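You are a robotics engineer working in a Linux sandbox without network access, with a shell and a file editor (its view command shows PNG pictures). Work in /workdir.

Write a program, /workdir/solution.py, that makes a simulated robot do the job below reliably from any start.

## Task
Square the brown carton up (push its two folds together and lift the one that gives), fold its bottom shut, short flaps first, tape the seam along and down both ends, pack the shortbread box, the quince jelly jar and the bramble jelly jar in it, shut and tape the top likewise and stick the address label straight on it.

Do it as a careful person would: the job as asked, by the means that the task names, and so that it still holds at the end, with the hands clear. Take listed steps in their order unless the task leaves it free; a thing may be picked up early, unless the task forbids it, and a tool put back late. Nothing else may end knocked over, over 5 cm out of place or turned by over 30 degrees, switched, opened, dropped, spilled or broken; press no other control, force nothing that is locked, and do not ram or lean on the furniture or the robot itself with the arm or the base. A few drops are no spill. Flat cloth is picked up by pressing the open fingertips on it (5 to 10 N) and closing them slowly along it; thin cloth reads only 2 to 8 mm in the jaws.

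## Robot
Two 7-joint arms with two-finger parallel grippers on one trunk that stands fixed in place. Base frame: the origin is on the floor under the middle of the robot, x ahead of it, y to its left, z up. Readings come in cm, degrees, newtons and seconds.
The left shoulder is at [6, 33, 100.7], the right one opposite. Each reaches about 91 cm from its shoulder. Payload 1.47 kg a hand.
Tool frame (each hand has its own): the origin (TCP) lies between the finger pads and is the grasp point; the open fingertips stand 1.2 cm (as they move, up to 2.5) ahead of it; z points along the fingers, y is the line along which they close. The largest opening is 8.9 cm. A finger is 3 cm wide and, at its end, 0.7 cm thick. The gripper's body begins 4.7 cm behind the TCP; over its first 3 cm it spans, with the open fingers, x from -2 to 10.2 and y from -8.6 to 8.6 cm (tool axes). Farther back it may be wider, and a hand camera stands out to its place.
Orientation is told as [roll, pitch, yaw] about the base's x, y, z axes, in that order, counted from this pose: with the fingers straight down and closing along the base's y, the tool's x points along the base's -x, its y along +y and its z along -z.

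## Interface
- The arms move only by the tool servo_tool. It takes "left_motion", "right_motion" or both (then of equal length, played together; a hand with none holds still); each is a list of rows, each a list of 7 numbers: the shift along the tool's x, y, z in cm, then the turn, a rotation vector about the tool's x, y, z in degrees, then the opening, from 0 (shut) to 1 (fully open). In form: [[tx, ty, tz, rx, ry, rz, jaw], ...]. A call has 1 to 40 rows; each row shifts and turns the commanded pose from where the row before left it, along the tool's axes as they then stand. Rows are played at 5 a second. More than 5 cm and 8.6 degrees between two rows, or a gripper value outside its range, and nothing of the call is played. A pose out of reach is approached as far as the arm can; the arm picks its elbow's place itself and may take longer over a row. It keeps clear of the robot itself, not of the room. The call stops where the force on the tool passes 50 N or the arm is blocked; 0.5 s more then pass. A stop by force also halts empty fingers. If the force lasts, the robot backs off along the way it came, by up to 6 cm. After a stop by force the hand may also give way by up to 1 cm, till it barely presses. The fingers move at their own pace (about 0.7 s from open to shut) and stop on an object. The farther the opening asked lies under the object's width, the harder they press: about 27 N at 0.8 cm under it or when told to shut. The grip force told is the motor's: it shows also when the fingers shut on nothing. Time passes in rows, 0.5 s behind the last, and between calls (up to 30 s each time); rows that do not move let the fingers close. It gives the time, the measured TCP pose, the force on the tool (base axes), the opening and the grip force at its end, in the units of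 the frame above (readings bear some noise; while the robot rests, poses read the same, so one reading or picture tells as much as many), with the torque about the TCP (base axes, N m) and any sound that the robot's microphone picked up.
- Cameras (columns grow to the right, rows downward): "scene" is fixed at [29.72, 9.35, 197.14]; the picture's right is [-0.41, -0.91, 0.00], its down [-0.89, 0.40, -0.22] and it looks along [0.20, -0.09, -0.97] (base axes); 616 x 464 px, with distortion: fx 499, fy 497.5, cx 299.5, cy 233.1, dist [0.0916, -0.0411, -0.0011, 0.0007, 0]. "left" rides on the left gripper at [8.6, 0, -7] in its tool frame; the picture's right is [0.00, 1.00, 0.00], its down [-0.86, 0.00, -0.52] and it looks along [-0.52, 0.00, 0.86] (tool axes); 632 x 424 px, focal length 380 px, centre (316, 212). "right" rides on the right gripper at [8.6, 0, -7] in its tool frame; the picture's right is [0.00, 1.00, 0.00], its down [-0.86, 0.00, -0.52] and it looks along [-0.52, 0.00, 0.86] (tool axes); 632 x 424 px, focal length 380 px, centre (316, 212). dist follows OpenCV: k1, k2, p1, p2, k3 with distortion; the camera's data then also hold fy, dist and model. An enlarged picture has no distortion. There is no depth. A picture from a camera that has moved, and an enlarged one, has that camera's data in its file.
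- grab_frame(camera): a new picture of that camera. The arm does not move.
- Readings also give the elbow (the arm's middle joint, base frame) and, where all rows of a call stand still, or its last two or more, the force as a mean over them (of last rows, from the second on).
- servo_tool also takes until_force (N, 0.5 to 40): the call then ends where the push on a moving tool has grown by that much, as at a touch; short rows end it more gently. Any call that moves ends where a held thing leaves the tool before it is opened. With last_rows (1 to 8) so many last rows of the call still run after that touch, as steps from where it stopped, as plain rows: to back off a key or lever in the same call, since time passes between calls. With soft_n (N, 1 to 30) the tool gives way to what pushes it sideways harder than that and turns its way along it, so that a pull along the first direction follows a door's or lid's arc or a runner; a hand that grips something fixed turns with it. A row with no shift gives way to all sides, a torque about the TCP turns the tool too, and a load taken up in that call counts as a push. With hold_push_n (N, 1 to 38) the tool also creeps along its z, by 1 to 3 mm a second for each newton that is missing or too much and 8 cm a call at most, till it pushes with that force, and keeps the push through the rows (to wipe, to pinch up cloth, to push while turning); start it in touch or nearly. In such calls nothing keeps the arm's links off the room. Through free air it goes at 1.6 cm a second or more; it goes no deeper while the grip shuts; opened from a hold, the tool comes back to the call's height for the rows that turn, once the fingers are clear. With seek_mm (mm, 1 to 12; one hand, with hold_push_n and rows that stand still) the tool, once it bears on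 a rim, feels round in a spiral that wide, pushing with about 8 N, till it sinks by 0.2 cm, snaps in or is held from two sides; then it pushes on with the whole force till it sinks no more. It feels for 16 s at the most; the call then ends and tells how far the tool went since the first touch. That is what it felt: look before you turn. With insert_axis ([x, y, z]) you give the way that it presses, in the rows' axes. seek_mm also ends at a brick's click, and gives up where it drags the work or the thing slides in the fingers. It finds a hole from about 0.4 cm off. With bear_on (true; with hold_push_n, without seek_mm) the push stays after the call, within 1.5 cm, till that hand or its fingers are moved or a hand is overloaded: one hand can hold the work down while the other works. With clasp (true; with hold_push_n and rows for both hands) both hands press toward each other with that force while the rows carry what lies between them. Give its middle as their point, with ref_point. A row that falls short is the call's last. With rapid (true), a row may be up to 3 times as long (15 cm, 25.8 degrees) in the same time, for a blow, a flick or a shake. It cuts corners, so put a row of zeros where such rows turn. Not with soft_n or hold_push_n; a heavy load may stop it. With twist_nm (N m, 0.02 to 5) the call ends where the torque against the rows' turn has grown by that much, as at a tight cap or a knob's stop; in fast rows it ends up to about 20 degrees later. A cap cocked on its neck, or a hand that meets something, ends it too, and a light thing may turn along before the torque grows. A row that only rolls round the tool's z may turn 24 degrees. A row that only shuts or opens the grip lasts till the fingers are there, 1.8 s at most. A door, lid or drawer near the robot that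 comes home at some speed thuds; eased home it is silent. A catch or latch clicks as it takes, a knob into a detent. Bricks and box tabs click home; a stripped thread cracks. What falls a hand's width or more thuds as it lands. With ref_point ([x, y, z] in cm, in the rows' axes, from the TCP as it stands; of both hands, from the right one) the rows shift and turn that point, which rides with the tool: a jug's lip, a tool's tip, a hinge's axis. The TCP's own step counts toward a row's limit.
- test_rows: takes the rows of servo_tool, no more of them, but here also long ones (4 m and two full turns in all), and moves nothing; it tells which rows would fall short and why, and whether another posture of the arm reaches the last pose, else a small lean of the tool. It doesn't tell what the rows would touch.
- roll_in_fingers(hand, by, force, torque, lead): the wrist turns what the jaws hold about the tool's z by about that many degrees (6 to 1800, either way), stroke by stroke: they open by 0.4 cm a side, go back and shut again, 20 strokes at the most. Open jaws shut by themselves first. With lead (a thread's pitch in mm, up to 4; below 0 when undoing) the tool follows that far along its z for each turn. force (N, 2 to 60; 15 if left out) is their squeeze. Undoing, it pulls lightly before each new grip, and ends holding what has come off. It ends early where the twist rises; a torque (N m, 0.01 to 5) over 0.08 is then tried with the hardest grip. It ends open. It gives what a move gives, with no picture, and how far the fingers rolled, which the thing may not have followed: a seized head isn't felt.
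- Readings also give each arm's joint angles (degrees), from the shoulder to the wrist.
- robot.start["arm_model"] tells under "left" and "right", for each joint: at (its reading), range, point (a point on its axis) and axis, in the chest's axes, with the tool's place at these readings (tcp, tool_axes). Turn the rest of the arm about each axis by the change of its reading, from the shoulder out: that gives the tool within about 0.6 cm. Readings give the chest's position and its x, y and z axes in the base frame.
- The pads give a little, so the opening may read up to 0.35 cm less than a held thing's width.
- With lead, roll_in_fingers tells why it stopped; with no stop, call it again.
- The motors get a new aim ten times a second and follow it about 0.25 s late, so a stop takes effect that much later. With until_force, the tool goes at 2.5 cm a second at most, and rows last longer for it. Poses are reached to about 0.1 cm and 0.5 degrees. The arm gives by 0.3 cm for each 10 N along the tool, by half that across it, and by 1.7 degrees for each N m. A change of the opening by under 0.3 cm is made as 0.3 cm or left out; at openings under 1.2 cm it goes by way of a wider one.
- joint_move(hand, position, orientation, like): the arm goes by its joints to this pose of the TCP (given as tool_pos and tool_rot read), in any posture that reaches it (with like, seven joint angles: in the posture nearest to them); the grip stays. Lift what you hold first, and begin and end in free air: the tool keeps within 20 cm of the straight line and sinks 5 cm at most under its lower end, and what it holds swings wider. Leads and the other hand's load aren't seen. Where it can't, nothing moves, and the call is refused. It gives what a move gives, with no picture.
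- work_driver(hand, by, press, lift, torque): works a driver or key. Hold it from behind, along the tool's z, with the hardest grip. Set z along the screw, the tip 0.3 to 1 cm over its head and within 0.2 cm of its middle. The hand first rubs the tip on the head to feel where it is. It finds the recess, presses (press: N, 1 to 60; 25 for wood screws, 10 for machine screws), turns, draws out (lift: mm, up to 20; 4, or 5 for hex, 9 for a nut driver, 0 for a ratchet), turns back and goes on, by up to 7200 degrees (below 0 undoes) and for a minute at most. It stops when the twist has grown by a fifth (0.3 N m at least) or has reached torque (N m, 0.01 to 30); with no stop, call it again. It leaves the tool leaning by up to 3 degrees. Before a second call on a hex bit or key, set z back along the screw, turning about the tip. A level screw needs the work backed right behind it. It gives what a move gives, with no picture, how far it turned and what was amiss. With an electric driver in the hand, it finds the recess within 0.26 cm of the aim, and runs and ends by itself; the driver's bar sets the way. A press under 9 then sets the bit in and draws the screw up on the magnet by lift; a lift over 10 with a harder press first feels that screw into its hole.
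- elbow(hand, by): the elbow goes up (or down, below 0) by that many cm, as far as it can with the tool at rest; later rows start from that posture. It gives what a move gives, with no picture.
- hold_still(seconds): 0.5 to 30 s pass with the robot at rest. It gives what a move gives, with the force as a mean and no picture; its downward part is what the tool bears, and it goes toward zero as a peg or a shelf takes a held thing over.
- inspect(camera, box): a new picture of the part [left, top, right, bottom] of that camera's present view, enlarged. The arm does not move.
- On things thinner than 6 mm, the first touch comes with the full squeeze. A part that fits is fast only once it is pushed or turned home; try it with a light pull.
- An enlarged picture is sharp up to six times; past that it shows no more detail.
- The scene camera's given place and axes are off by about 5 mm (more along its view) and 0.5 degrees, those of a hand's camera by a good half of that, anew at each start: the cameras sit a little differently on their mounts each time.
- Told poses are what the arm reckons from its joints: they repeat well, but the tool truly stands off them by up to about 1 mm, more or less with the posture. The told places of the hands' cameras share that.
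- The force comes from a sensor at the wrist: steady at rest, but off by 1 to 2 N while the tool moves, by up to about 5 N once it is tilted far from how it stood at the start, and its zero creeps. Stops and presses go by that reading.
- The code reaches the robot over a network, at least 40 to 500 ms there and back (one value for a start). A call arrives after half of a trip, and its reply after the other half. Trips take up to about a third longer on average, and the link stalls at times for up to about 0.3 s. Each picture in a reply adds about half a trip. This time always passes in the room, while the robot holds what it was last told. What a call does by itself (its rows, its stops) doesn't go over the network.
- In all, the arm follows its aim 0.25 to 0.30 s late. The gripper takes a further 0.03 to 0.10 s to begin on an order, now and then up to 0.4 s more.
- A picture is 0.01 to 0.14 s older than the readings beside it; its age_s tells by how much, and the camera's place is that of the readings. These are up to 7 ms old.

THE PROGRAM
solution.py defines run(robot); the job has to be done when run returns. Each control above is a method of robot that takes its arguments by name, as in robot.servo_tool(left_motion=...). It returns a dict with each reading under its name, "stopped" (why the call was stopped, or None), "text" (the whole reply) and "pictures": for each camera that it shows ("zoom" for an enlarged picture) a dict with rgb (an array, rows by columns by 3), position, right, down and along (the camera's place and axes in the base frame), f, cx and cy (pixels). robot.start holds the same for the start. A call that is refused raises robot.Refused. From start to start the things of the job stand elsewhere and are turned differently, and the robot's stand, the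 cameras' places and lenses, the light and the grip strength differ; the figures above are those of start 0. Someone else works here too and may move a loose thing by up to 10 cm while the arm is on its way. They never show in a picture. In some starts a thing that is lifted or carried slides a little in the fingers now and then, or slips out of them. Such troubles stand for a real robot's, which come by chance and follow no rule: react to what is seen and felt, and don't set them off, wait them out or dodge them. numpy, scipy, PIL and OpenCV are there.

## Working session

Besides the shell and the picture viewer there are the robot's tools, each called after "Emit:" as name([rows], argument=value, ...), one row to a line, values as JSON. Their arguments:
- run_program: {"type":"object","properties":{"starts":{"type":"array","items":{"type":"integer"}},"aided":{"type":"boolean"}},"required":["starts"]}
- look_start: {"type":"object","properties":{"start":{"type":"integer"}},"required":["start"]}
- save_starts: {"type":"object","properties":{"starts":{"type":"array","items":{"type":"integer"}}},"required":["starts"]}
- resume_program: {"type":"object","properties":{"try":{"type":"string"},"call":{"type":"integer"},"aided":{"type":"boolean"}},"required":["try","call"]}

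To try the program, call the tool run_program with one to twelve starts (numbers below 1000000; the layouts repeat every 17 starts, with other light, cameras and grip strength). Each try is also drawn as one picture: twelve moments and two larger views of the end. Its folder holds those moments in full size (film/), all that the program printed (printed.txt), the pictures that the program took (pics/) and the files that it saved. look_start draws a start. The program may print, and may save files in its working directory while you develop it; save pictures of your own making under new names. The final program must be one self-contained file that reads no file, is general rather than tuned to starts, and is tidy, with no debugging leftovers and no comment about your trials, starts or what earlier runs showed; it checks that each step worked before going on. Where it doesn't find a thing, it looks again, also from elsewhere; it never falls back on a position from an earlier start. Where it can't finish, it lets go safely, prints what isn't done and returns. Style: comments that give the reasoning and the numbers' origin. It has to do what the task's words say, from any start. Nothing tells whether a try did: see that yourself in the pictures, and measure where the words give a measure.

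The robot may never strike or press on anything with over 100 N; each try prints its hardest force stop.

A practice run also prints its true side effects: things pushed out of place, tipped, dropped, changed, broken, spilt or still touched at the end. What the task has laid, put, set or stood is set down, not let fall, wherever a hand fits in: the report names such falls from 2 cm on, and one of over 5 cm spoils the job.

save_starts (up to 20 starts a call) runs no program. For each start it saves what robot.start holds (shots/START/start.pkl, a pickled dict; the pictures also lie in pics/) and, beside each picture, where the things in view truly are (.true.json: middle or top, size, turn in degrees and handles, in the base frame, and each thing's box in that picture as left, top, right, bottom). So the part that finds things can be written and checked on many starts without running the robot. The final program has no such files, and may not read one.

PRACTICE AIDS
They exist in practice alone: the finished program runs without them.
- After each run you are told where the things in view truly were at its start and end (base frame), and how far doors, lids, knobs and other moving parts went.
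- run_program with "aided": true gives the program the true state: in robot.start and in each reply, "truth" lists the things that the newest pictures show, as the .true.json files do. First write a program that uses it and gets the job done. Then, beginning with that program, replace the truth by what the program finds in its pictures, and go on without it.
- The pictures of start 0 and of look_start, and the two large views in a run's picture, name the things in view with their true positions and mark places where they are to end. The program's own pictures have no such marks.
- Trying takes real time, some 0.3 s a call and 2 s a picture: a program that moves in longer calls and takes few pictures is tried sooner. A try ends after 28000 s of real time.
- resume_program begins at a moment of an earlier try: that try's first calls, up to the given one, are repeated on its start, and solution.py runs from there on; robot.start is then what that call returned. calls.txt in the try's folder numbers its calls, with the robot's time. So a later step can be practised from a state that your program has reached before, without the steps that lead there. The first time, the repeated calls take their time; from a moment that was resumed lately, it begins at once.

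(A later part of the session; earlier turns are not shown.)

View /workdir/tmp/m.png

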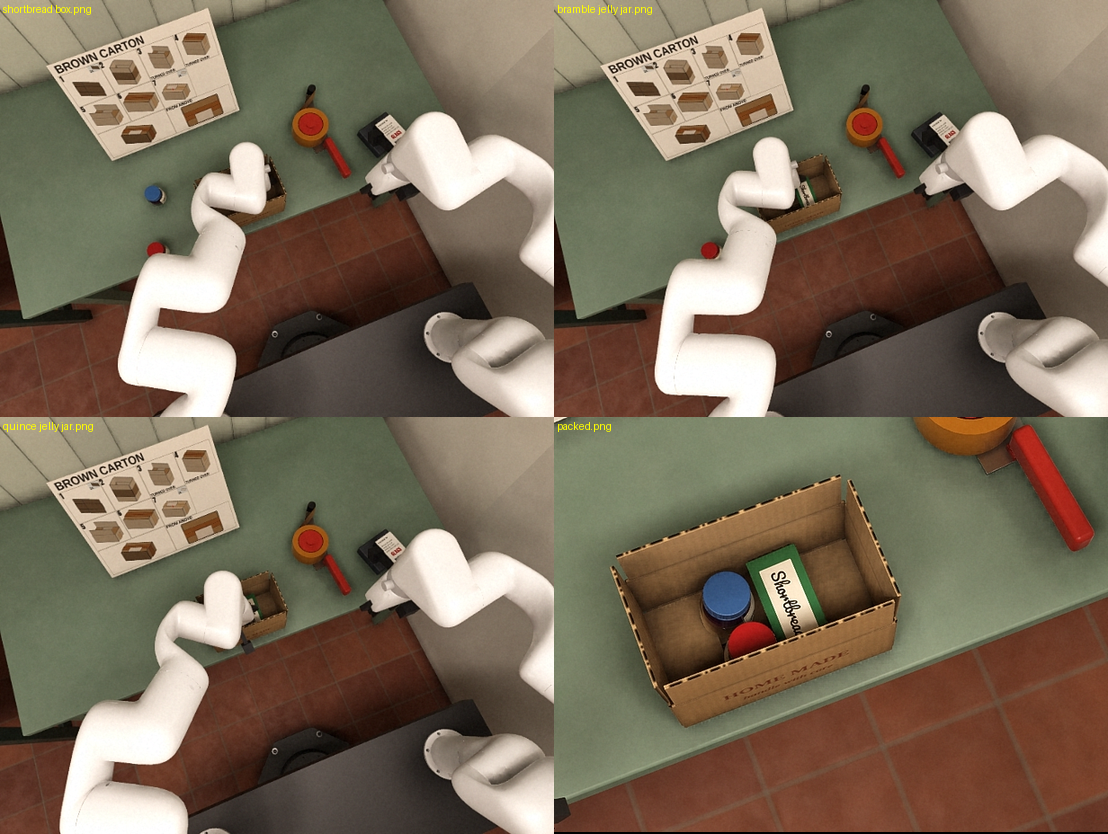

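```bash
cd /workdir; ls; ls dev; cat dev/lib.py
```

```text
__pycache__
dev
pics
runs
shots
solution.py
start0
tmp
e1.py
e10.py
e11.py
e12.py
e13.py
e14.py
e15.py
e16.py
e17.py
e18.py
e19.py
e2.py
e20.py
e21.py
e22.py
e23.py
e24.py
e25.py
e26.py
e27.py
e28.py
e29.py
e3.py
e30.py
e31.py
e4.py
e5.py
e6.py
e7.py
e8.py
e9.py
gunx.py
k1.py
k2.py
k3.py
k4.py
kin.py
lib.py
lib0.py
mk
mont.py
pr
steps.py
import math, time, json, warnings, re
warnings.simplefilter("ignore")
import numpy as np
import cv2
from scipy.spatial.transform import Rotation as Rot
from PIL import Image

R0 = np.diag([-1.0, 1.0, -1.0])
UP = np.array([0., 0., 1.])
def rpy(r, p, y):
    return Rot.from_euler('xyz', [r, p, y], degrees=True).as_matrix() @ R0
def to_rpy(R):
    return Rot.from_matrix(R @ R0).as_euler('xyz', degrees=True)
def unit(a):
    a = np.array(a, float); return a / np.linalg.norm(a)
def rot(axis, deg):
    return cv2.Rodrigues(unit(axis) * math.radians(deg))[0]
def V(*a): return np.array(a, float)
def sind(a): return math.sin(math.radians(a))
def cosd(a): return math.cos(math.radians(a))
def frame(z, x):
    z = unit(z); x = unit(np.array(x, float) - z * np.dot(x, z))
    return np.column_stack([x, np.cross(z, x), z])
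def tip_len(jaw):
    half = jaw * 4.44
    return -3.04 + math.sqrt(5.5 ** 2 - (half - 0.9) ** 2) + (0.07 if jaw < .2 else 0.05)
def tcp(tip, R, jaw):
    return np.array(tip, float) - R[:, 2] * tip_len(jaw)

def log(*a):
    with open('log.txt', 'a') as f: print(*a, file=f)

class Bot:
    def __init__(s, robot):
        s.r = robot; s.last = robot.start; s.cmd = {}; s.verbose = True; s.T = {}; s.holding = False; s.joints = False
        s.jaw = {h: min(1, robot.start[h + '_grip_width'] / 8.88) for h in ('left', 'right')}
        for h in s.jaw:
            s.cmd[h] = s.pose(h)
            if robot.start[h + '_grasp_force'] > 5: s.jaw[h] = 0
    def pose(s, h):
        return np.array(s.last[h + '_tool_pos'], float), rpy(*s.last[h + '_tool_rot'])
    def force(s, h): return np.array(s.last[h + '_ft_force'])
    def show(s, tag='', hands=('left', 'right')):
        r = s.last; f = lambda a, n=1: ','.join(f'{x:.{n}f}' for x in a)
        log(f"[{r['t']:.0f}] {tag}", *[f"{h[0].upper()} {f(r[h+'_tool_pos'])} F {f(r[h+'_ft_force'], 0)} w{r[h+'_grip_width']:.1f}" + (f" r {f(r[h+'_tool_rot'], 0)} j {f(r[h+'_joint angles'], 0)}" if s.joints else '') for h in hands],
              *[l[:110] for l in r['text'].split('\n') if not l.startswith(('left_', 'right_', 'chest', 't:', 'left joints', 'right joints', 'stops so far', 'hardest'))])
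    def move(s, left=None, right=None, step=4.0, turn=8.0, tag='', **kw):
        paths = {h: p for h, p in (('left', left), ('right', right)) if p is not None}
        rows = {h: [] for h in paths}; trail = {h: [] for h in paths}
        cur = {h: s.cmd[h] for h in paths}; jaw = dict(s.jaw)
        for k in range(max(len(p) for p in paths.values())):
            seg = {}; n = 1
            for h, path in paths.items():
                w = path[min(k, len(path) - 1)]; p, R = cur[h]
                rv = Rot.from_matrix(R.T @ w[1]).as_rotvec()
                if len(w) > 2 and w[2] is not None: jaw[h] = w[2]
                seg[h] = (np.array(w[0], float) - p, rv)
                n = max(n, math.ceil(max(np.linalg.norm(seg[h][0]) / step, math.degrees(np.linalg.norm(rv)) / turn) - 1e-6))
            for h, (d, rv) in seg.items():
                p, R = cur[h]; dR = cv2.Rodrigues(rv / n)[0]
                for i in range(n):
                    rows[h].append([float(x) for x in (*(R.T @ d / n), *np.degrees(rv / n), jaw[h])])
                    p, R = p + d / n, R @ dR; trail[h].append((p, R, jaw[h]))
                cur[h] = (p, R)
        N = len(next(iter(rows.values())))
        for i in range(0, N, 40):
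            s.last = s.r.servo_tool(**{h + '_motion': rows[h][i:i + 40] for h in rows}, **kw)
            bad = s.last['stopped'] or 'out of reach' in s.last['text'] or any(k in kw for k in ('hold_push_n', 'soft_n'))
            for h in rows:
                p, R, j = trail[h][min(N, i + 40) - 1]
                s.cmd[h] = s.pose(h) if bad else (p, R); s.jaw[h] = j
            if s.last['stopped']:
                for h in s.cmd: s.cmd[h] = s.pose(h)
            if s.verbose or bad: s.show(tag, list(rows))
            if 'left the tool' in s.last['text'] and not s.holding:
                k = min(N - 1, i + int(re.search(r'in row (\d+)', s.last['text']).group(1)) - 1)
                return s.move(**{h: trail[h][k:] for h in rows}, step=step * 1.2, turn=turn * 1.05, **kw)
            if bad: return False
        return True
    def go(s, h, *pts, **kw): return s.move(**{h: list(pts)}, **kw)
    def shift(s, h, d, jaw=None, **kw): return s.go(h, (s.cmd[h][0] + V(*d), s.cmd[h][1], jaw), **kw)
    def bear(s, h, n, want, zero=0, k=15):
        for i in range(12):
            F = (s.force(h) - zero) @ n
            if abs(F - want) < max(1, want * .12): return True
            s.shift(h, -n * float(np.clip((want - F) / k, -.6, .6)))
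    def grip(s, h, jaw): return s.go(h, *[(*s.cmd[h], jaw)] * 2)
    def joint(s, h, p, R, like=None):
        kw = {} if like is None else {'like': [float(x) for x in like]}
        s.last = s.r.joint_move(hand=h, position=[float(x) for x in p], orientation=[float(x) for x in to_rpy(R)], **kw)
        s.cmd[h] = s.pose(h); s.show('joint ' + str([round(q) for q in s.last[h + '_joint angles']]), [h])
    def still(s, t=0.5):
        s.last = s.r.hold_still(seconds=t); s.show('still')
    def save(s, pic, name):
        Image.fromarray(pic['rgb']).save(name + '.png')
        json.dump({k: (v.tolist() if hasattr(v, 'tolist') else v) for k, v in pic.items() if k != 'rgb'}, open(name + '.json', 'w'))
    def snap(s, cam, name=None, box=None):
        r = s.r.grab_frame(camera=cam) if box is None else s.r.inspect(camera=cam, box=[int(x) for x in box])
        pic = r['pictures'][cam if box is None else 'zoom']
        if name: s.save(pic, name)
        s.truth(r, name); return pic
    def truth(s, r, tag=''):
        if not r.get('truth'): return
        new = {t['name'].replace('brown carton ', ''): t for t in r['truth']}; s.T.update(new)
        c = new.get('brown carton')
        log('   T', tag or '', *((*c['centre'], c['yaw'], c['tilt']) if c else ()),
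              *[''.join(w[0] for w in k.split()) + f"={t['now']:.0f}" for k, t in sorted(new.items()) if 'now' in t and (abs(t['now']) > 2.5) and k not in ('back wall', 'right wall')])

def cam_pose(eye, target, up=(0, 0, 1)):
    a = unit(V(*target) - V(*eye)); r = unit(np.cross(a, up)); d = np.cross(a, r)
    Ct = np.column_stack([[0, 1, 0], [-0.8555, 0, -0.5178], [-0.5178, 0, 0.8555]])
    R = Rot.from_matrix(np.column_stack([r, d, a]) @ Ct.T).as_matrix()
    return V(*eye) - R @ V(8.6, 0, -7), R
```

```bash
cd /workdir; cat dev/steps.py; cat dev/gunx.py
```

```text
TABLE = 74.0
X, Y = V(1, 0, 0), V(0, 1, 0)
SHOULDER = {'left': V(6, 33, 100.7), 'right': V(6, -33, 100.7)}
def heading(yaw): return V(cosd(yaw), sind(yaw), 0)

def ready(b):
    b.joint('right', V(45, -25, 100), rpy(0, 0, 180), [0, 0, 0, 105, 0, 75, 0])
    b.joint('left', V(45, 30, 100), rpy(0, 0, 180), [0, 0, 0, 105, 0, 75, 0])

def drag_flat(b, c, yaw, goal):
    """c: middle of the front wall; yaw: heading of the right fold from it"""
    m0, m1 = c + heading(yaw) * 6, goal - Y * 6
    h = min(SHOULDER, key=lambda k: np.linalg.norm(SHOULDER[k] - m0))
    turn = -90 - yaw
    R = rot(UP, -turn / 2) @ rpy(0, 15, 180)
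    home = b.cmd[h]
    b.go(h, *[(tcp(m0 + UP * z, R, 1), R, 1) for z in (12, 2.6)])
    b.shift(h, (0, 0, -2), until_force=5, step=.5)
    p = b.cmd[h][0] - UP * .35; pts = [(p, R)]
    for k in (.25, .5, .75, 1):
        Q = rot(UP, turn * k); pts.append((m0 + (m1 - m0) * k + Q @ (p - m0), Q @ R))
    b.go(h, *pts, step=2, turn=5)
    b.go(h, (pts[-1][0] + UP * 8, pts[-1][1]), home)

def square(b, c, yaw):
    e = heading(yaw); far = np.cross(UP, e)
    def brace(a, tilt=6, z=0):
        """left hand; a: where the inner corner of its fingertips stands along the carton"""
        R = frame(-UP * cosd(tilt) + e * sind(tilt), -e)
        return tcp(c + e * a + UP * (z + 3 * sind(tilt) - .05) + R[:, 0] * 1.5, R, .5), R, .5
    def lifter(a, z, tilt, gap):
        R = frame(-UP * cosd(tilt) - e * sind(tilt), far); j = gap / 8.88
        return tcp(c + e * a + UP * z - (e * cosd(tilt) - UP * sind(tilt)) * gap / 2, R, j), R, j
    G = 6; Z = .72
    b.move(left=[brace(-11.5, z=z) for z in (12, 2, 0.05)], right=[lifter(23.5, z, 13, G) for z in (12, 2, Z)])
    F = 26; give = .103
    b.move(left=[brace(-10.5 + F * give)], right=[lifter(22.5 - F * give, Z, 13, G)], step=.6)
    b.move(left=[brace(-10.5 + F * give)] * 2, right=[lifter(10.5 + 12 * cosd(t) - F * give, Z + 12 * sind(t), 13, G) for t in (8, 16)], step=.5)
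    b.snap('scene', 'sq16')
    S = 10
    def notch(th, slide, push, press, tilt, gap=3.5):
        """the outer fingertip on the short wall, the inner one on the top; push and press: the arm's give"""
        a = gap * sind(tilt) / sind(th) * min(1, (th - 16) / 45)
        return lifter(slide + 10.5 + (12 - a) * cosd(th) + .35 * sind(th) - push, .7 + (12 - a) * sind(th) - press, tilt, gap)
    L, Rr = [], []
    for th, F, s, tilt, gap in [(25, 17, 0, 14, 6), (35, 12, 1, 18, 5.5), (45, 10, 3, 22, 5), (55, 9, 5, 26, 4.5), (65, 8, 7, 28, 4), (75, 7, 9, 30, 3.5), (85, 6, S, 30, 3.5), (92, 6, S, 30, 3.5)]:
        tl = max(6, th - 64)
        L.append(brace(s - 10.5 + F * give + 3 * sind(tl) / math.tan(math.radians(th)) * (th > 60) - .3 * sind(th), tl))
        Rr.append(notch(th, s, F * give, 0, tilt, gap))
    b.move(left=L[:5], right=Rr[:5], step=1.2); b.snap('scene', 'sq65')
    b.move(left=L[5:], right=Rr[5:], step=1.2); b.snap('scene', 'sq92')
    b.move(right=[notch(92, S, .6, 1.3, 30)], step=.6); b.snap('scene', 'sq92b')
    b.move(left=[brace(S - 11.8, 28), brace(S - 14, 28, 3), brace(S - 17, 10, 20)], step=2); b.snap('scene', 'sq92c')
    b.move(left=[(V(45, 30, 100), rpy(0, 0, 180))])
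    for th in (107, 122, 137):
        b.move(right=[notch(t, S, .5, np.interp(t, (92, 115, 148), (1.3, .7, .4)), min(30, 90 - t / 2)) for t in (th - 10, th - 5, th)], step=1); b.snap('scene', f'sq{th}')
    b.move(right=[notch(t, S, 0, 0, min(30, 90 - t / 2)) for t in (128, 117, 105, 92)] + [notch(88, S, -2, -4, 30)], step=1.5)
    b.move(right=[(V(45, -25, 100), rpy(0, 0, 180))]); b.snap('scene', 'sqend')

def quarter_turn(b, c, yaw, goal, ahead, below, behind=1.5, above=1.5, squeeze=.9, toe=45, p0=65, jaw=.4):
    """clasp the short walls and turn the near face up. c: the table point under the walls' middle;
    ahead, below: how far the carton reaches from there, away from the robot and down"""
    def hands(m, yaw, pitch, gap):
        e = heading(yaw); far = np.cross(UP, e); out = []
        for o in (-e, e):
            d = -UP * cosd(pitch) + far * sind(pitch); R = frame(d * cosd(toe) - o * sind(toe), o)
            out.append((tcp(m + o * (10.85 + gap) + R[:, 0] * 1.5, R, jaw), R, jaw))
        return out
    def play(states, **kw):
        H = [hands(*s) for s in states]; return b.move(left=[h[0] for h in H], right=[h[1] for h in H], **kw)
    far = np.cross(UP, heading(yaw)); m = c + UP * (below + above) - far * behind; A = ahead + behind; B = below + above
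    play([(m + UP * 14 - far * 3, yaw, 30, 4), (m + UP * 6, yaw, p0, 2), (m, yaw, p0, 1.5)])
    play([(m, yaw, p0, -squeeze)], step=.8); b.snap('scene', 'qt0')
    path = []
    for k in np.linspace(0, 1, 7):
        a = 90 * k; path.append((V(*(m + (goal - m) * k)[:2], TABLE + B * cosd(a) + A * sind(a) + 1.2), yaw + (-90 - yaw) * k, p0 - a, -squeeze))
    end = V(*goal[:2], TABLE + A - .1)
    play(path + [(end, -90, p0 - 90, -squeeze)], step=1.5); b.snap('scene', 'qt1')
    play([(end, -90, p0 - 90, 1)], step=.7)
    play([(end, -90, p0 - 90, 3), (end + UP * 14, -90, 0, 5)]); b.snap('scene', 'qt2')

def shut_flaps(b, where, OUT=66):
    """where(): middle of the carton's mouth at the height of the short flaps' creases, and its yaw"""
    def look():
        nonlocal c, e, far
        c, yaw = where(); e = heading(yaw); far = np.cross(UP, e)
    c = e = far = None; look()
    def P(o, y, x, z): return c + o * y + far * x + UP * z
    def both(f, args, **kw): return b.move(left=[f(-e, *a) for a in args], right=[f(e, *a) for a in args], **kw)
    def poke(o, y, z):
        R = frame(-UP * cosd(40) - o * sind(40), o); return tcp(P(o, y, 0, z) - R[:, 0] * 1.5, R, 0), R, 0
    both(poke, [(15, 10), (14.5, 3)])
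    both(poke, [(13.1, 3), (11, 3.3), (9.3, 3.4), (7.7, 3.0), (6.8, 2.1), (6.5, .6), (6.7, -1.3)], step=1); b.snap('scene', 'pre')
    both(poke, [(6.7, 4), (15, 5)], step=1.5); look()
    def span(o, A, B, press=0):
        """hand whose inner fingertip edges have their lower corners at A (near) and B (far)"""
        y = unit(B - A); gap = min(np.linalg.norm(B - A), 8.88); j = gap / 8.88
        d = np.cross(y, o); d *= -np.sign(d[2])
        R = frame(d * cosd(OUT) - o * sind(OUT), d)
        return tcp((A + B) / 2 - R[:, 0] * 1.5 - UP * press, R, j), R, j
    def short(o, y, z, press=0, phi=8):
        A = P(o, y, -1.1, z); return span(o, A, A + (far * cosd(phi) + UP * sind(phi)) * 8.88, press)
    Z = -.4; PR = 1.5; YP = 8.5
    both(short, [(15, 2.6), (YP, 2.6)]); b.snap('scene')
    both(short, [(YP, Z, PR, 12)], step=.8); b.snap('scene', 'pin')
    def long(a, r):
        return 6 - r * sind(a) + .35 * cosd(a), .4 + r * cosd(a) + .35 * sind(a)
    def far_flap(o, a, r, z=Z, press=PR):
        return span(o, P(o, YP, -1.1, z), P(o, YP, *long(a, r)), press)
    for grp in ([(-15, 2.3), (0, 2.5), (15, 3.0), (30, 3.4)], [(45, 3.6), (60, 3.5)], [(75, 3.4), (88, 3.4)], [(90, 3.4, 1.6, 1)]):
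        both(far_flap, grp, step=.5, turn=3); b.snap('scene', f'ff{grp[-1][0]}')
    def near_flap(o, a, r, press, y=8):
        x, z = long(a, r); return span(o, P(o, y, -x, z), P(o, y, 1.5, .85), press)
    for h, o in (('left', -e), ('right', e)):
        p, R = b.cmd[h]
        b.go(h, (p + UP * 2.5, R), (p + UP * 2.5 + o * 6, R), near_flap(o, -25, 2.4, -1, 14), near_flap(o, -25, 2.4, -1))
        b.go(h, near_flap(o, -22, 2.4, 2), step=.5); b.snap('scene', 'nf1')
    for grp in ([(0, 3.2), (15, 3.9), (30, 4.3)], [(45, 4.3), (60, 4.0)], [(75, 3.6), (90, 3.3)]):
        both(near_flap, [(a, r, 2) for a, r in grp], step=.5, turn=3); b.snap('scene', f'nf{grp[-1][0]}')
    p, R = b.cmd['right']; b.move(right=[(p + UP * 3, R), (p + UP * 3.5 + e * 6, R), (p + UP * 12 + e * 10, R), (V(45, -25, 105), rpy(0, 0, 180), 1)]); b.snap('scene', 'held')

def on_flap(hinge, o, a, r, R, jaw=0, extra=0):
    """hand pose whose fingertips lie on the outside of a flap folded in by a degrees, r from its hinge"""
    n = o * cosd(a) + UP * sind(a); d = UP * cosd(a) - o * sind(a)
    off = .35 + 1.5 * abs(R[:, 0] @ n) + (.6 + jaw * 4.44) * abs(R[:, 1] @ n) + extra
    return tcp(hinge + d * r + n * off, R, jaw), R, jaw

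def clasp_hands(m, yaw, gap, pitch=(15, 50), toe=(40, 35), jaw=.4):
    e = heading(yaw); far = np.cross(UP, e); out = []
    for o, pi, to in zip((-e, e), pitch, toe):
        d = -UP * cosd(pi) + far * sind(pi); R = frame(d * cosd(to) - o * sind(to), o)
        out.append((tcp(m + o * (10.85 + gap) + R[:, 0] * 1.5, R, jaw), R, jaw))
    return out

def carry(b, m, yaw, m1, yaw1, squeeze=.6):
    """m: the point between the short walls that the fingertips press toward"""
    def play(states, **kw):
        H = [clasp_hands(*s) for s in states]; return b.move(left=[h[0] for h in H], right=[h[1] for h in H], **kw)
    play([(m + UP * 14, yaw, 4), (m + UP * 3, yaw, 2.5), (m, yaw, 1.5)])
    play([(m, yaw, -squeeze)], step=.8); b.snap('scene', 'ca0')
    play([(m + (m1 - m) * k + UP, yaw + (yaw1 - yaw) * k, -squeeze) for k in np.linspace(0, 1, 6)] + [(m1 - UP * .1, yaw1, -squeeze)], step=1.5); b.snap('scene', 'ca1')
    play([(m1, yaw1, 1)], step=.7)
    play([(m1, yaw1, 2.5), (m1 + UP * 14, yaw1, 4)]); b.snap('scene', 'ca2')

def hold_flaps(b, c, t, press=1.0):
    R = frame(-UP * cosd(40) - t * sind(40), t)
    def at(y, z): return tcp(c + t * y + UP * z - R[:, 0] * 1.5, R, .5), R, .5
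    b.go('left', at(10, 10), at(9, 5)); b.go('left', at(9, -press), step=1); b.snap('scene', 'hold')

def true_pose(b):
    """from the truth: the middle between the walls, the yaw"""
    c = b.T['brown carton']; e = heading(c['yaw']); far = np.cross(UP, e)
    w = b.T['left wall']['now']
    return V(*c['centre']) + far * 6.175 + e * 6 * cosd(w) * 0, c['yaw']

def pack_one(b, name, top, yaw, width, rise, c, cyaw, x, y, hyaw, height):
    h = 'left'; R = rpy(0, 0, yaw); p = top + UP * rise; j = min(1, (width + 2.4) / 8.88)
    b.holding = False
    b.go(h, (V(*p[:2], 97), R, j), (p + UP * 5, R)); b.go(h, (p, R), step=1.5); b.grip(h, (width - 1.2) / 8.88)
    b.holding = True
    b.go(h, (p + UP * 3, R), (V(*p[:2], TABLE + 18 + height + rise), R), step=2.5)
    e = heading(cyaw); far = np.cross(UP, e); Q = rpy(0, 0, cyaw + 90 + hyaw)
    at = lambda x, z: (c + far * x + e * y + UP * (z + height + rise), Q)
    b.go(h, (at(0, 18)[0], rpy(0, 0, (yaw % 360 + cyaw + 90 + hyaw) / 2)), at(x * .4, 18), turn=6); b.snap('scene')
    b.go(h, at(x * .4, 11), at(x, 8.5), at(x, 1.5), step=1.5, until_force=5)
    b.go(h, at(x, -.2), step=.4, until_force=3); b.snap('scene', name)
    b.holding = False
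    b.grip(h, (width + .9) / 8.88); b.go(h, at(x, 11), step=2); b.snap('scene')
    log(b.T[name]['centre'], b.T[name]['tilt'], b.T[name]['yaw'])
ROLLER = V(23.3, -3.17, 0); GRIP = V(2.8, 0, 0.2); BETA = 0
def gun_hand(roller, u, w):
    G = np.column_stack([u, np.cross(w, u), w])
    return roller + G @ (GRIP - ROLLER), frame(-w * cosd(BETA) + u * sind(BETA), -u)
def work(roller, t, a):
    return gun_hand(roller, -UP * cosd(a) + t * sind(a), np.cross(UP, t))
def roller_of(p, R):
    return p + R @ V(GRIP[0] - ROLLER[0], ROLLER[1], GRIP[2])
def gun(b, r=None):
    r = b.r.grab_frame(camera='scene'); p, R = b.pose('right')
    log('   GUN', [(t['name'], t['tilt'], np.round(R.T @ (V(*t['handles'][0]) - p), 1)) if 'gun' in t['name'] else t for t in r['truth'] if 'gun' in t['name'] or 'tape' in t['name']])
def pick_gun(b):
    u = heading(5); h = V(62.7, -26.3, 76.9); p = h + u * 2.8 + UP * .2; R = frame(-UP, -u)
    b.holding = True
    b.joint('right', p + UP * 18, R, [10, 20, 0, 80, 0, 80, -165])
    b.go('right', (p + UP * 6, R, .6), (p, R, .6)); b.grip('right', 0)
    b.go('right', (p + UP * 4, R), (V(64, -32, 100), R), step=2)
    b.go('right', (V(62, -32, 104), rpy(0, 0, -90)), (V(60, -32, 108), rpy(0, 0, 180) ), turn=6)
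    b.go('right', (V(62, -30, 110), rpy(0, 90, 180)), turn=6)
class Tape:
    def __init__(s, b, c, t): s.b, s.c, s.t = b, c, t
    def rep(s, tag=''):
        b, t = s.b, s.t; r = b.last; q = roller_of(*b.pose('right')) - s.c; F = b.force('right')
        log(tag, 'roller', np.round([q @ t, q[2]], 2), 'F', np.round([F @ t, F[2] + 4.1], 1), 'T', round(V(*r['right_torque']) @ np.cross(t, UP), 2), 'w', r['right_grip_width'], *re.findall('heard.*', r['text']))
    def go(s, *pts, **kw):
        s.b.go('right', *[work(s.c + s.t * y + UP * z, s.t, a) for y, z, a in pts], **{'step': .7, 'turn': 3, **kw}); s.rep(np.round(pts[-1], 2))
    def press(s, y, z, a, n, want, zero, k):
        """creep against the face with outward normal n=(ny,nz) until it pushes back with want"""
        n3 = s.t * n[0] + UP * n[1]
        for i in range(14):
            F = (s.b.force('right') - zero) @ n3
            if abs(F - want) < 1: break
            d = float(np.clip((want - F) / k, -.4, .4)); y -= d * n[0]; z -= d * n[1]
            s.go((y, z, a))
        return y, z
def tape(b, c, t):
    T = Tape(b, c, t); b.verbose = False; b.holding = True
    T.go((-17, 4, 45), step=3, turn=6); T.go((-14.5, -4.8, 60), step=2); T.go((-12.9, -4.8, 60))
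    zero = b.force('right')
    y, z = T.press(-12.9, -4.8, 60, (-1, 0), 6.5, zero, 12)
    T.go((y, -2.5, 60)); y, z = T.press(y, -2.5, 60, (-1, 0), 6.5, zero, 12)
    e = (roller_of(*b.pose('right')) - c) @ t + 12.0; log('wall off by', e)
    T.go((y, -.8, 60)); T.go((e - 11.5, .1, 55), step=.4); T.go((e - 11.1, .65, 48), step=.4); T.go((e - 10.5, .9, 40), step=.4); T.go((e - 10, 1., 0), step=.4)
    y, z = T.press(e - 10, 1., 0, (0, 1), 9, zero, 20)
    T.go((-4, z, -9), step=1); y, z = T.press(-4, z, -9, (0, 1), 9, zero, 20)
    T.go((2, z, -9), step=1); y, z = T.press(2, z, -9, (0, 1), 9, zero, 20)
    b.holding = False; b.verbose = True
    p, R = b.cmd['left']; b.go('left', (p + UP * 4, R), (p + UP * 8 + t * 4, R), (V(52, 45, 112), rpy(0, 20, 180))); b.snap('scene')
    b.holding = True; b.verbose = False
    T.go((2, z, -9)); y, z = T.press(2, z, -9, (0, 1), 9, zero, 20)
    T.go((9, z, -9), step=1); T.go((9, z + .25, -40), (9, z + .1, -70))
    b.verbose = True
    s = unit((SHOULDER['left'] - c) * V(1, 1, 0)); R = frame(-UP * cosd(20) - s * sind(20), -t)
    at = lambda z: (tcp(c + t * 0 + UP * z + R[:, 0] * 1.5, R, .7), R, .7)
    b.go('left', (V(58, 22, 120), R), at(14), at(2)); zl = b.force('left'); b.go('left', at(-.8), step=.7); b.bear('left', UP, 18, zl); b.snap('scene', 'h2')
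    b.verbose = False
    y, z = T.press(9, z + .1, -70, (0, 1), 5.5, zero, 8)
    T.go((e + 10.2, z, -70)); T.go((e + 11.3, 1.1, -72), (e + 12.4, .5, -75), (e + 12.6, -1.6, -75), step=.5)
    y = e + 12.6
    for z in (-1.6, -3.4, -5.2):
        T.go((y, z, -75)); y, z = T.press(y, z, -75, (1, 0), 6, zero, 12)
    b.snap('scene', 'h3')
    return T, y
def return_gun(b):
    u = heading(5); h = V(62.7, -26.3, 76.9); p = h + u * 2.8 + UP * .2; R = frame(-UP, -u)
    b.holding = True
    b.go('right', (V(50, 10, 118), rot(UP, 20) @ rpy(0, 90, 180)), (V(62, -30, 116), rpy(0, 90, 180)), turn=6)
    b.go('right', (V(60, -32, 110), rpy(0, 0, 180)), (V(62, -32, 104), rpy(0, 0, -90)), (V(64, -32, 100), R), turn=6)
    b.go('right', (p + UP * 6, R), (p + UP * 1.5, R), step=2); b.go('right', (p - UP * .5, R), step=.4, until_force=4)
    b.holding = False
    b.grip('right', .6); b.go('right', (p + UP * 18, R), (V(55, -28, 102), rpy(0, 0, -90)), (V(45, -25, 100), rpy(0, 0, 180), 1))
```

```bash
cd /workdir; for f in e15 e18 e24 e27 e28 e29 e30 e31; do echo "== $f"; cat dev/$f.py; done; cat dev/mk dev/pr; ls runs/049_start17 runs/049_start17/pics | head -80; dev/pr
```

```text
== e15
def flat(b):
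    b.snap('scene'); t = b.T['brown carton']; return V(*t['centre'][:2], TABLE), t['yaw']
def run(robot):
    b = Bot(robot); b.verbose = False; ready(b)
    drag_flat(b, *flat(b), V(61, 6, TABLE))
    square(b, *flat(b)); b.verbose = True; b.joints = True
    quarter_turn(b, *flat(b), V(62, 2, TABLE), 10.65, 6.35)
    print(b.T)
== e18
def flat(b):
    b.snap('scene'); t = b.T['brown carton']; return V(*t['centre'][:2], TABLE), t['yaw']
def standing(b, z):
    c, yaw = flat(b); c = c + np.cross(UP, heading(yaw)) * 6.17; c[2] = z; return c, yaw
def run(robot):
    b = Bot(robot); b.joints = False
    shut_flaps(b, lambda: standing(b, 88.8))
== e24
def run(robot):
    b = Bot(robot); b.joints = True
    p, R = b.cmd['left']; b.go('left', (p + UP * 4, R), (p + UP * 7 + Y * 7, R), (V(50, 28, 102), rpy(0, 0, 180))); b.snap('scene', 'rel')
    m, yaw = true_pose(b); log(m, yaw)
    carry(b, V(*m[:2], 85), yaw, V(62, 1, 85), -56)
    m, yaw = true_pose(b); log(m, yaw)
    b.go('right', (V(50, -28, 104), rpy(0, 0, 180), 1))
    hold_flaps(b, V(*m[:2], 89.55), heading(yaw + 180))
== e27
def run(robot):
    b = Bot(robot); b.joints = True; b.jaw['left'] = .5
    T, y = tape(b, V(62.35, 1.55, 89.55), heading(123)); b.show()
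    for a in (-55, -45, -40, -35):
        T.go((y + .3, -4.8, a))
        if 'snap' in b.last['text']: break
    T.go((y + 4, -4.8, -65), (y + 9, 0, -70), step=1.5)
    b.holding = False
    p, R = b.cmd['left']; b.go('left', (p + UP * 15, R), (V(58, 22, 120), R), (V(55, 45, 112), rpy(0, 20, 180)))
    b.go('left', cam_pose(V(72, 46, 98), V(56, 10, 86), (1, 0, 0))); b.show()
    b.snap('left', 'a0', (190, 90, 440, 330)); b.snap('scene', 'a1', (230, 150, 400, 300))
== e28
def middle(b):
    b.snap('scene'); c = b.T['brown carton']; k = b.T['back wall']
    return (V(*c['centre']) + V(*k['centre'])) / 2 * V(1, 1, 0) + UP * TABLE
def run(robot):
    b = Bot(robot); b.joints = True; b.jaw['left'] = .7
    b.go('left', (V(50, 48, 108), rpy(0, 20, 180), 1))
    return_gun(b)
    b.go('left', (V(45, 30, 100), rpy(0, 0, 180), 1))
    c = middle(b); carry(b, c + UP * 11, b.T['brown carton']['yaw'], V(60, 5, 85), -90)
    c = middle(b); quarter_turn(b, c, b.T['brown carton']['yaw'], V(62, 5, 0), 6.35, 10.65)
    log(b.T['brown carton'], b.T.get('back wall'))
    ready(b); b.snap('scene', 'q1')
== e29
def middle(b):
    b.snap('scene'); c = b.T['brown carton']; k = b.T['back wall']
    return (V(*c['centre']) + V(*k['centre'])) / 2 * V(1, 1, 0) + UP * TABLE
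def run(robot):
    b = Bot(robot); b.joints = True
    c = middle(b); quarter_turn(b, c, b.T['brown carton']['yaw'], V(62, 5, 0), 4.9, 6.35)
    ready(b); b.snap('scene', 'q1')
    for k in b.T: log(k, b.T[k]['centre'], b.T[k].get('size'), b.T[k].get('now'), b.T[k].get('foot_top_z'), b.T[k].get('handles'))
    b.go('left', (V(50, 15, 105), rpy(0, 0, 180), .6))
    b.go('right', cam_pose(V(54, -22, 111), V(54, 15, 111), (1, 0, 0))); b.snap('right', 'side')
    b.go('left', (V(54, 15, 105), rpy(0, 0, 90), .6)); b.snap('right', 'front')
    ready(b)
== e30
def run(robot):
    b = Bot(robot); b.joints = True; b.snap('scene')
    for k in b.T:
        if any(w in k for w in ('jar', 'short', 'label', 'inside')): log(b.T[k])
    b.go('left', (V(50, 15, 105), rpy(0, 0, 180), .6))
    b.go('right', cam_pose(V(54, -22, 111), V(54, 15, 111), (1, 0, 0))); b.snap('right', 'side')
    ready(b)
    b.go('left', cam_pose(V(46, 36, 92), V(62, 33, 77))); b.snap('left', 'goods')
    b.go('right', cam_pose(V(47, -50, 90), V(63, -43, 80))); b.snap('right', 'label')
    b.go('right', cam_pose(V(58, -44, 104), V(63, -43, 81), (1, 0, 0))); b.snap('right', 'label2')
== e31
def run(robot):
    b = Bot(robot); b.joints = True; b.snap('scene')
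    c = V(60.6, 4.9, TABLE)
    pack_one(b, 'shortbread box', V(64.6, 41.2, 78.5), 197, 5, .8, c, -90, 0, 3.1, 180, 4.5)
    pack_one(b, 'bramble jelly jar', V(71.6, 27.9, 80), 180, 4.8, .3, c, -90, 2.9, -2.9, 180, 6)
    pack_one(b, 'quince jelly jar', V(55.6, 31.9, 80), 170, 4.8, .3, c, -90, -2.9, -2.9, 5, 6)
    b.joint('left', V(45, 30, 100), rpy(0, 0, 180), [0, 0, 0, 105, 0, 75, 0])
    b.snap('scene', 'packed', (210, 150, 380, 300))
#!/bin/bash
cd /workdir/dev; cat lib.py "$@" > ../solution.py; python3 -m py_compile ../solution.py
#!/bin/bash
# pr [from] [to]: log of the newest run
d=$(ls -d /workdir/runs/* | tail -1); sed -n "${1:-1},${2:-200}p" $d/log.txt | cut -c1-230
runs/049_start17:
bramble jelly jar.json
bramble jelly jar.png
calls.txt
film
film.png
log.txt
packed.json
packed.png
pics
printed.txt
quince jelly jar.json
quince jelly jar.png
shortbread box.json
shortbread box.png
solution.py

runs/049_start17/pics:
239_scene.json
239_scene.png
240_scene.json
240_scene.png
246_scene.json
246_scene.png
249_scene.json
249_scene.png
252_scene.json
252_scene.png
258_scene.json
258_scene.png
261_scene.json
261_scene.png
264_scene.json
264_scene.png
270_scene.json
270_scene.png
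273_scene.json
273_scene.png
276_scene.json
276_scene.png
278_zoom.json
278_zoom.png
   T  66.8 4.9 78.7 -90.0 90 lbf=90 lw=90
[360]  L 64.6,41.2,84.2 F -0,-0,0 w7.4 r 0,-0,-163 j -3,31,-6,96,4,54,6
[361]  L 64.5,41.2,79.2 F -0,-1,0 w7.4 r 0,-0,-163 j -3,36,-6,98,5,47,6
[363]  L 64.5,41.2,79.2 F -0,-0,1 w4.9 r 0,-0,-163 j -3,35,-6,98,5,47,6
[365]  L 64.5,41.2,97.2 F -0,-1,-2 w4.9 r 0,-0,-163 j -3,24,-7,85,3,72,7
[368]  L 60.5,1.8,97.2 F -0,-0,-1 w4.9 r 0,0,180 j 25,32,7,72,-4,76,32
   T  66.8 4.9 78.7 -90.0 90 bbf=90 fbf=90 lw=90 rbf=90
[376]  L 60.5,1.9,80.7 F -0,-1,-1 w4.9 r 0,-0,180 j 25,41,6,86,-5,54,32
[377]  L 60.6,1.9,80.0 F 0,-1,0 w4.9 r 0,-0,-180 j 25,41,6,86,-4,53,32 stopped in row 4 (left hand): the force on the tool changed by as much as was asked; the commanded pose now li
   T shortbread box bbf=90 lbf=90 rbf=90
[379]  L 60.5,1.9,79.9 F 0,-0,0 w5.8 r 0,-0,-180 j 25,41,6,86,-4,53,32
[381]  L 60.6,1.7,90.4 F -0,-1,0 w5.8 r -0,0,-180 j 25,34,6,80,-4,66,32
   T  66.8 4.6 78.7 -90.0 90 bbf=90 fbf=90 lbf=90 lw=90 rbf=90
[60.6, 1.6, 76.8] 5 180.0
[385]  L 71.6,27.8,85.5 F -0,-1,-0 w7.2 r -0,0,-180 j 4,44,1,72,-1,64,5
[387]  L 71.5,27.9,80.5 F -0,-1,1 w7.2 r -0,0,-180 j 4,47,1,75,-1,58,5
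[390]  L 71.5,27.8,80.5 F -1,0,2 w4.4 r -0,0,-180 j 4,47,1,75,-1,58,5
[392]  L 71.5,27.8,98.4 F 0,-1,-1 w4.4 r -0,0,-180 j 4,41,1,55,-1,84,5
[394]  L 61.7,7.6,98.3 F -0,-1,-2 w4.4 r -0,0,-180 j 21,28,6,76,-3,76,26
   T  66.8 4.6 78.7 -90.0 90 bbf=90 fbf=90 lbf=90 lw=90
[402]  L 63.4,7.7,81.8 F -0,-1,-2 w4.4 r -0,0,-180 j 20,40,5,86,-4,55,26
[404]  L 63.4,7.8,81.2 F -0,-1,-1 w4.4 r -0,0,-180 j 20,40,5,86,-4,54,26 stopped in row 4 (left hand): the force on the tool changed by as much as was asked; the commanded pose now li
   T bramble jelly jar 66.8 4.6 78.7 -90.0 90 bbf=90 fbf=90 lbf=90 lw=90 rbf=90
[405]  L 63.4,7.7,81.3 F 0,-2,1 w5.8 r -0,0,-180 j 20,40,5,86,-4,54,26
[407]  L 63.5,7.8,91.2 F -0,-1,-0 w5.8 r -0,-0,-180 j 20,34,5,79,-3,67,26
   T  66.8 4.6 78.7 -90.0 90 bbf=90 fbf=90 lbf=90 lw=90
[63.4, 7.3, 77.5] 6 -4.0
[410]  L 55.7,31.9,85.2 F -0,-1,0 w7.2 r 0,-0,170 j 2,14,-1,120,0,46,-9
[412]  L 55.7,31.9,80.3 F 0,-1,0 w7.2 r 0,0,170 j 2,19,-0,122,0,39,-9
[414]  L 55.7,31.9,80.3 F -0,0,3 w4.4 r 0,0,170 j 2,19,-0,122,0,39,-9
[416]  L 55.7,31.9,98.3 F -0,-1,-2 w4.4 r 0,0,170 j 2,5,-0,109,0,67,-9
[422]  L 59.5,7.8,98.2 F -0,-1,-2 w4.4 r -0,0,5 j 3,26,29,83,-12,74,-142
   T  66.8 4.6 78.7 -90.0 90 bbf=90 fbf=90 lbf=90 lw=90 rbf=90
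[430]  L 57.8,7.8,84.6 F -0,-1,0 w4.4 r -0,0,5 j 3,30,27,100,-16,54,-138 stopped in row 12 (left hand): the force on the tool changed by as much as was asked; the commanded pose now l
[431]  L 57.8,7.8,84.6 F -0,-1,-1 w4.4 r -0,0,5 j 3,30,27,100,-16,54,-138 stopped in row 2 (left hand): the force on the tool changed by as much as was asked; the commanded pose now li
   T quince jelly jar 66.8 4.6 78.7 -90.0 90 rbf=90
[432]  L 57.8,7.8,84.6 F 0,-1,0 w5.7 r -0,0,5 j 3,30,27,100,-16,54,-138
[434]  L 57.6,7.8,91.3 F -0,-0,-0 w5.7 r -0,0,5 j 2,25,29,96,-13,62,-140
   T  66.8 4.6 78.7 -90.0 90 rbf=90
[57.9, 6.8, 77.5] 4 129.0
[438] joint [4, -16, 0, 128, 0, 68, 5] L 45.0,30.0,100.0 F -0,-1,0 w5.7 r -0,0,-180 j 4,-16,0,128,0,68,5
   T packed 66.8 4.6 78.7 -90.0 90 lbf=90 lw=90 rbf=90
```

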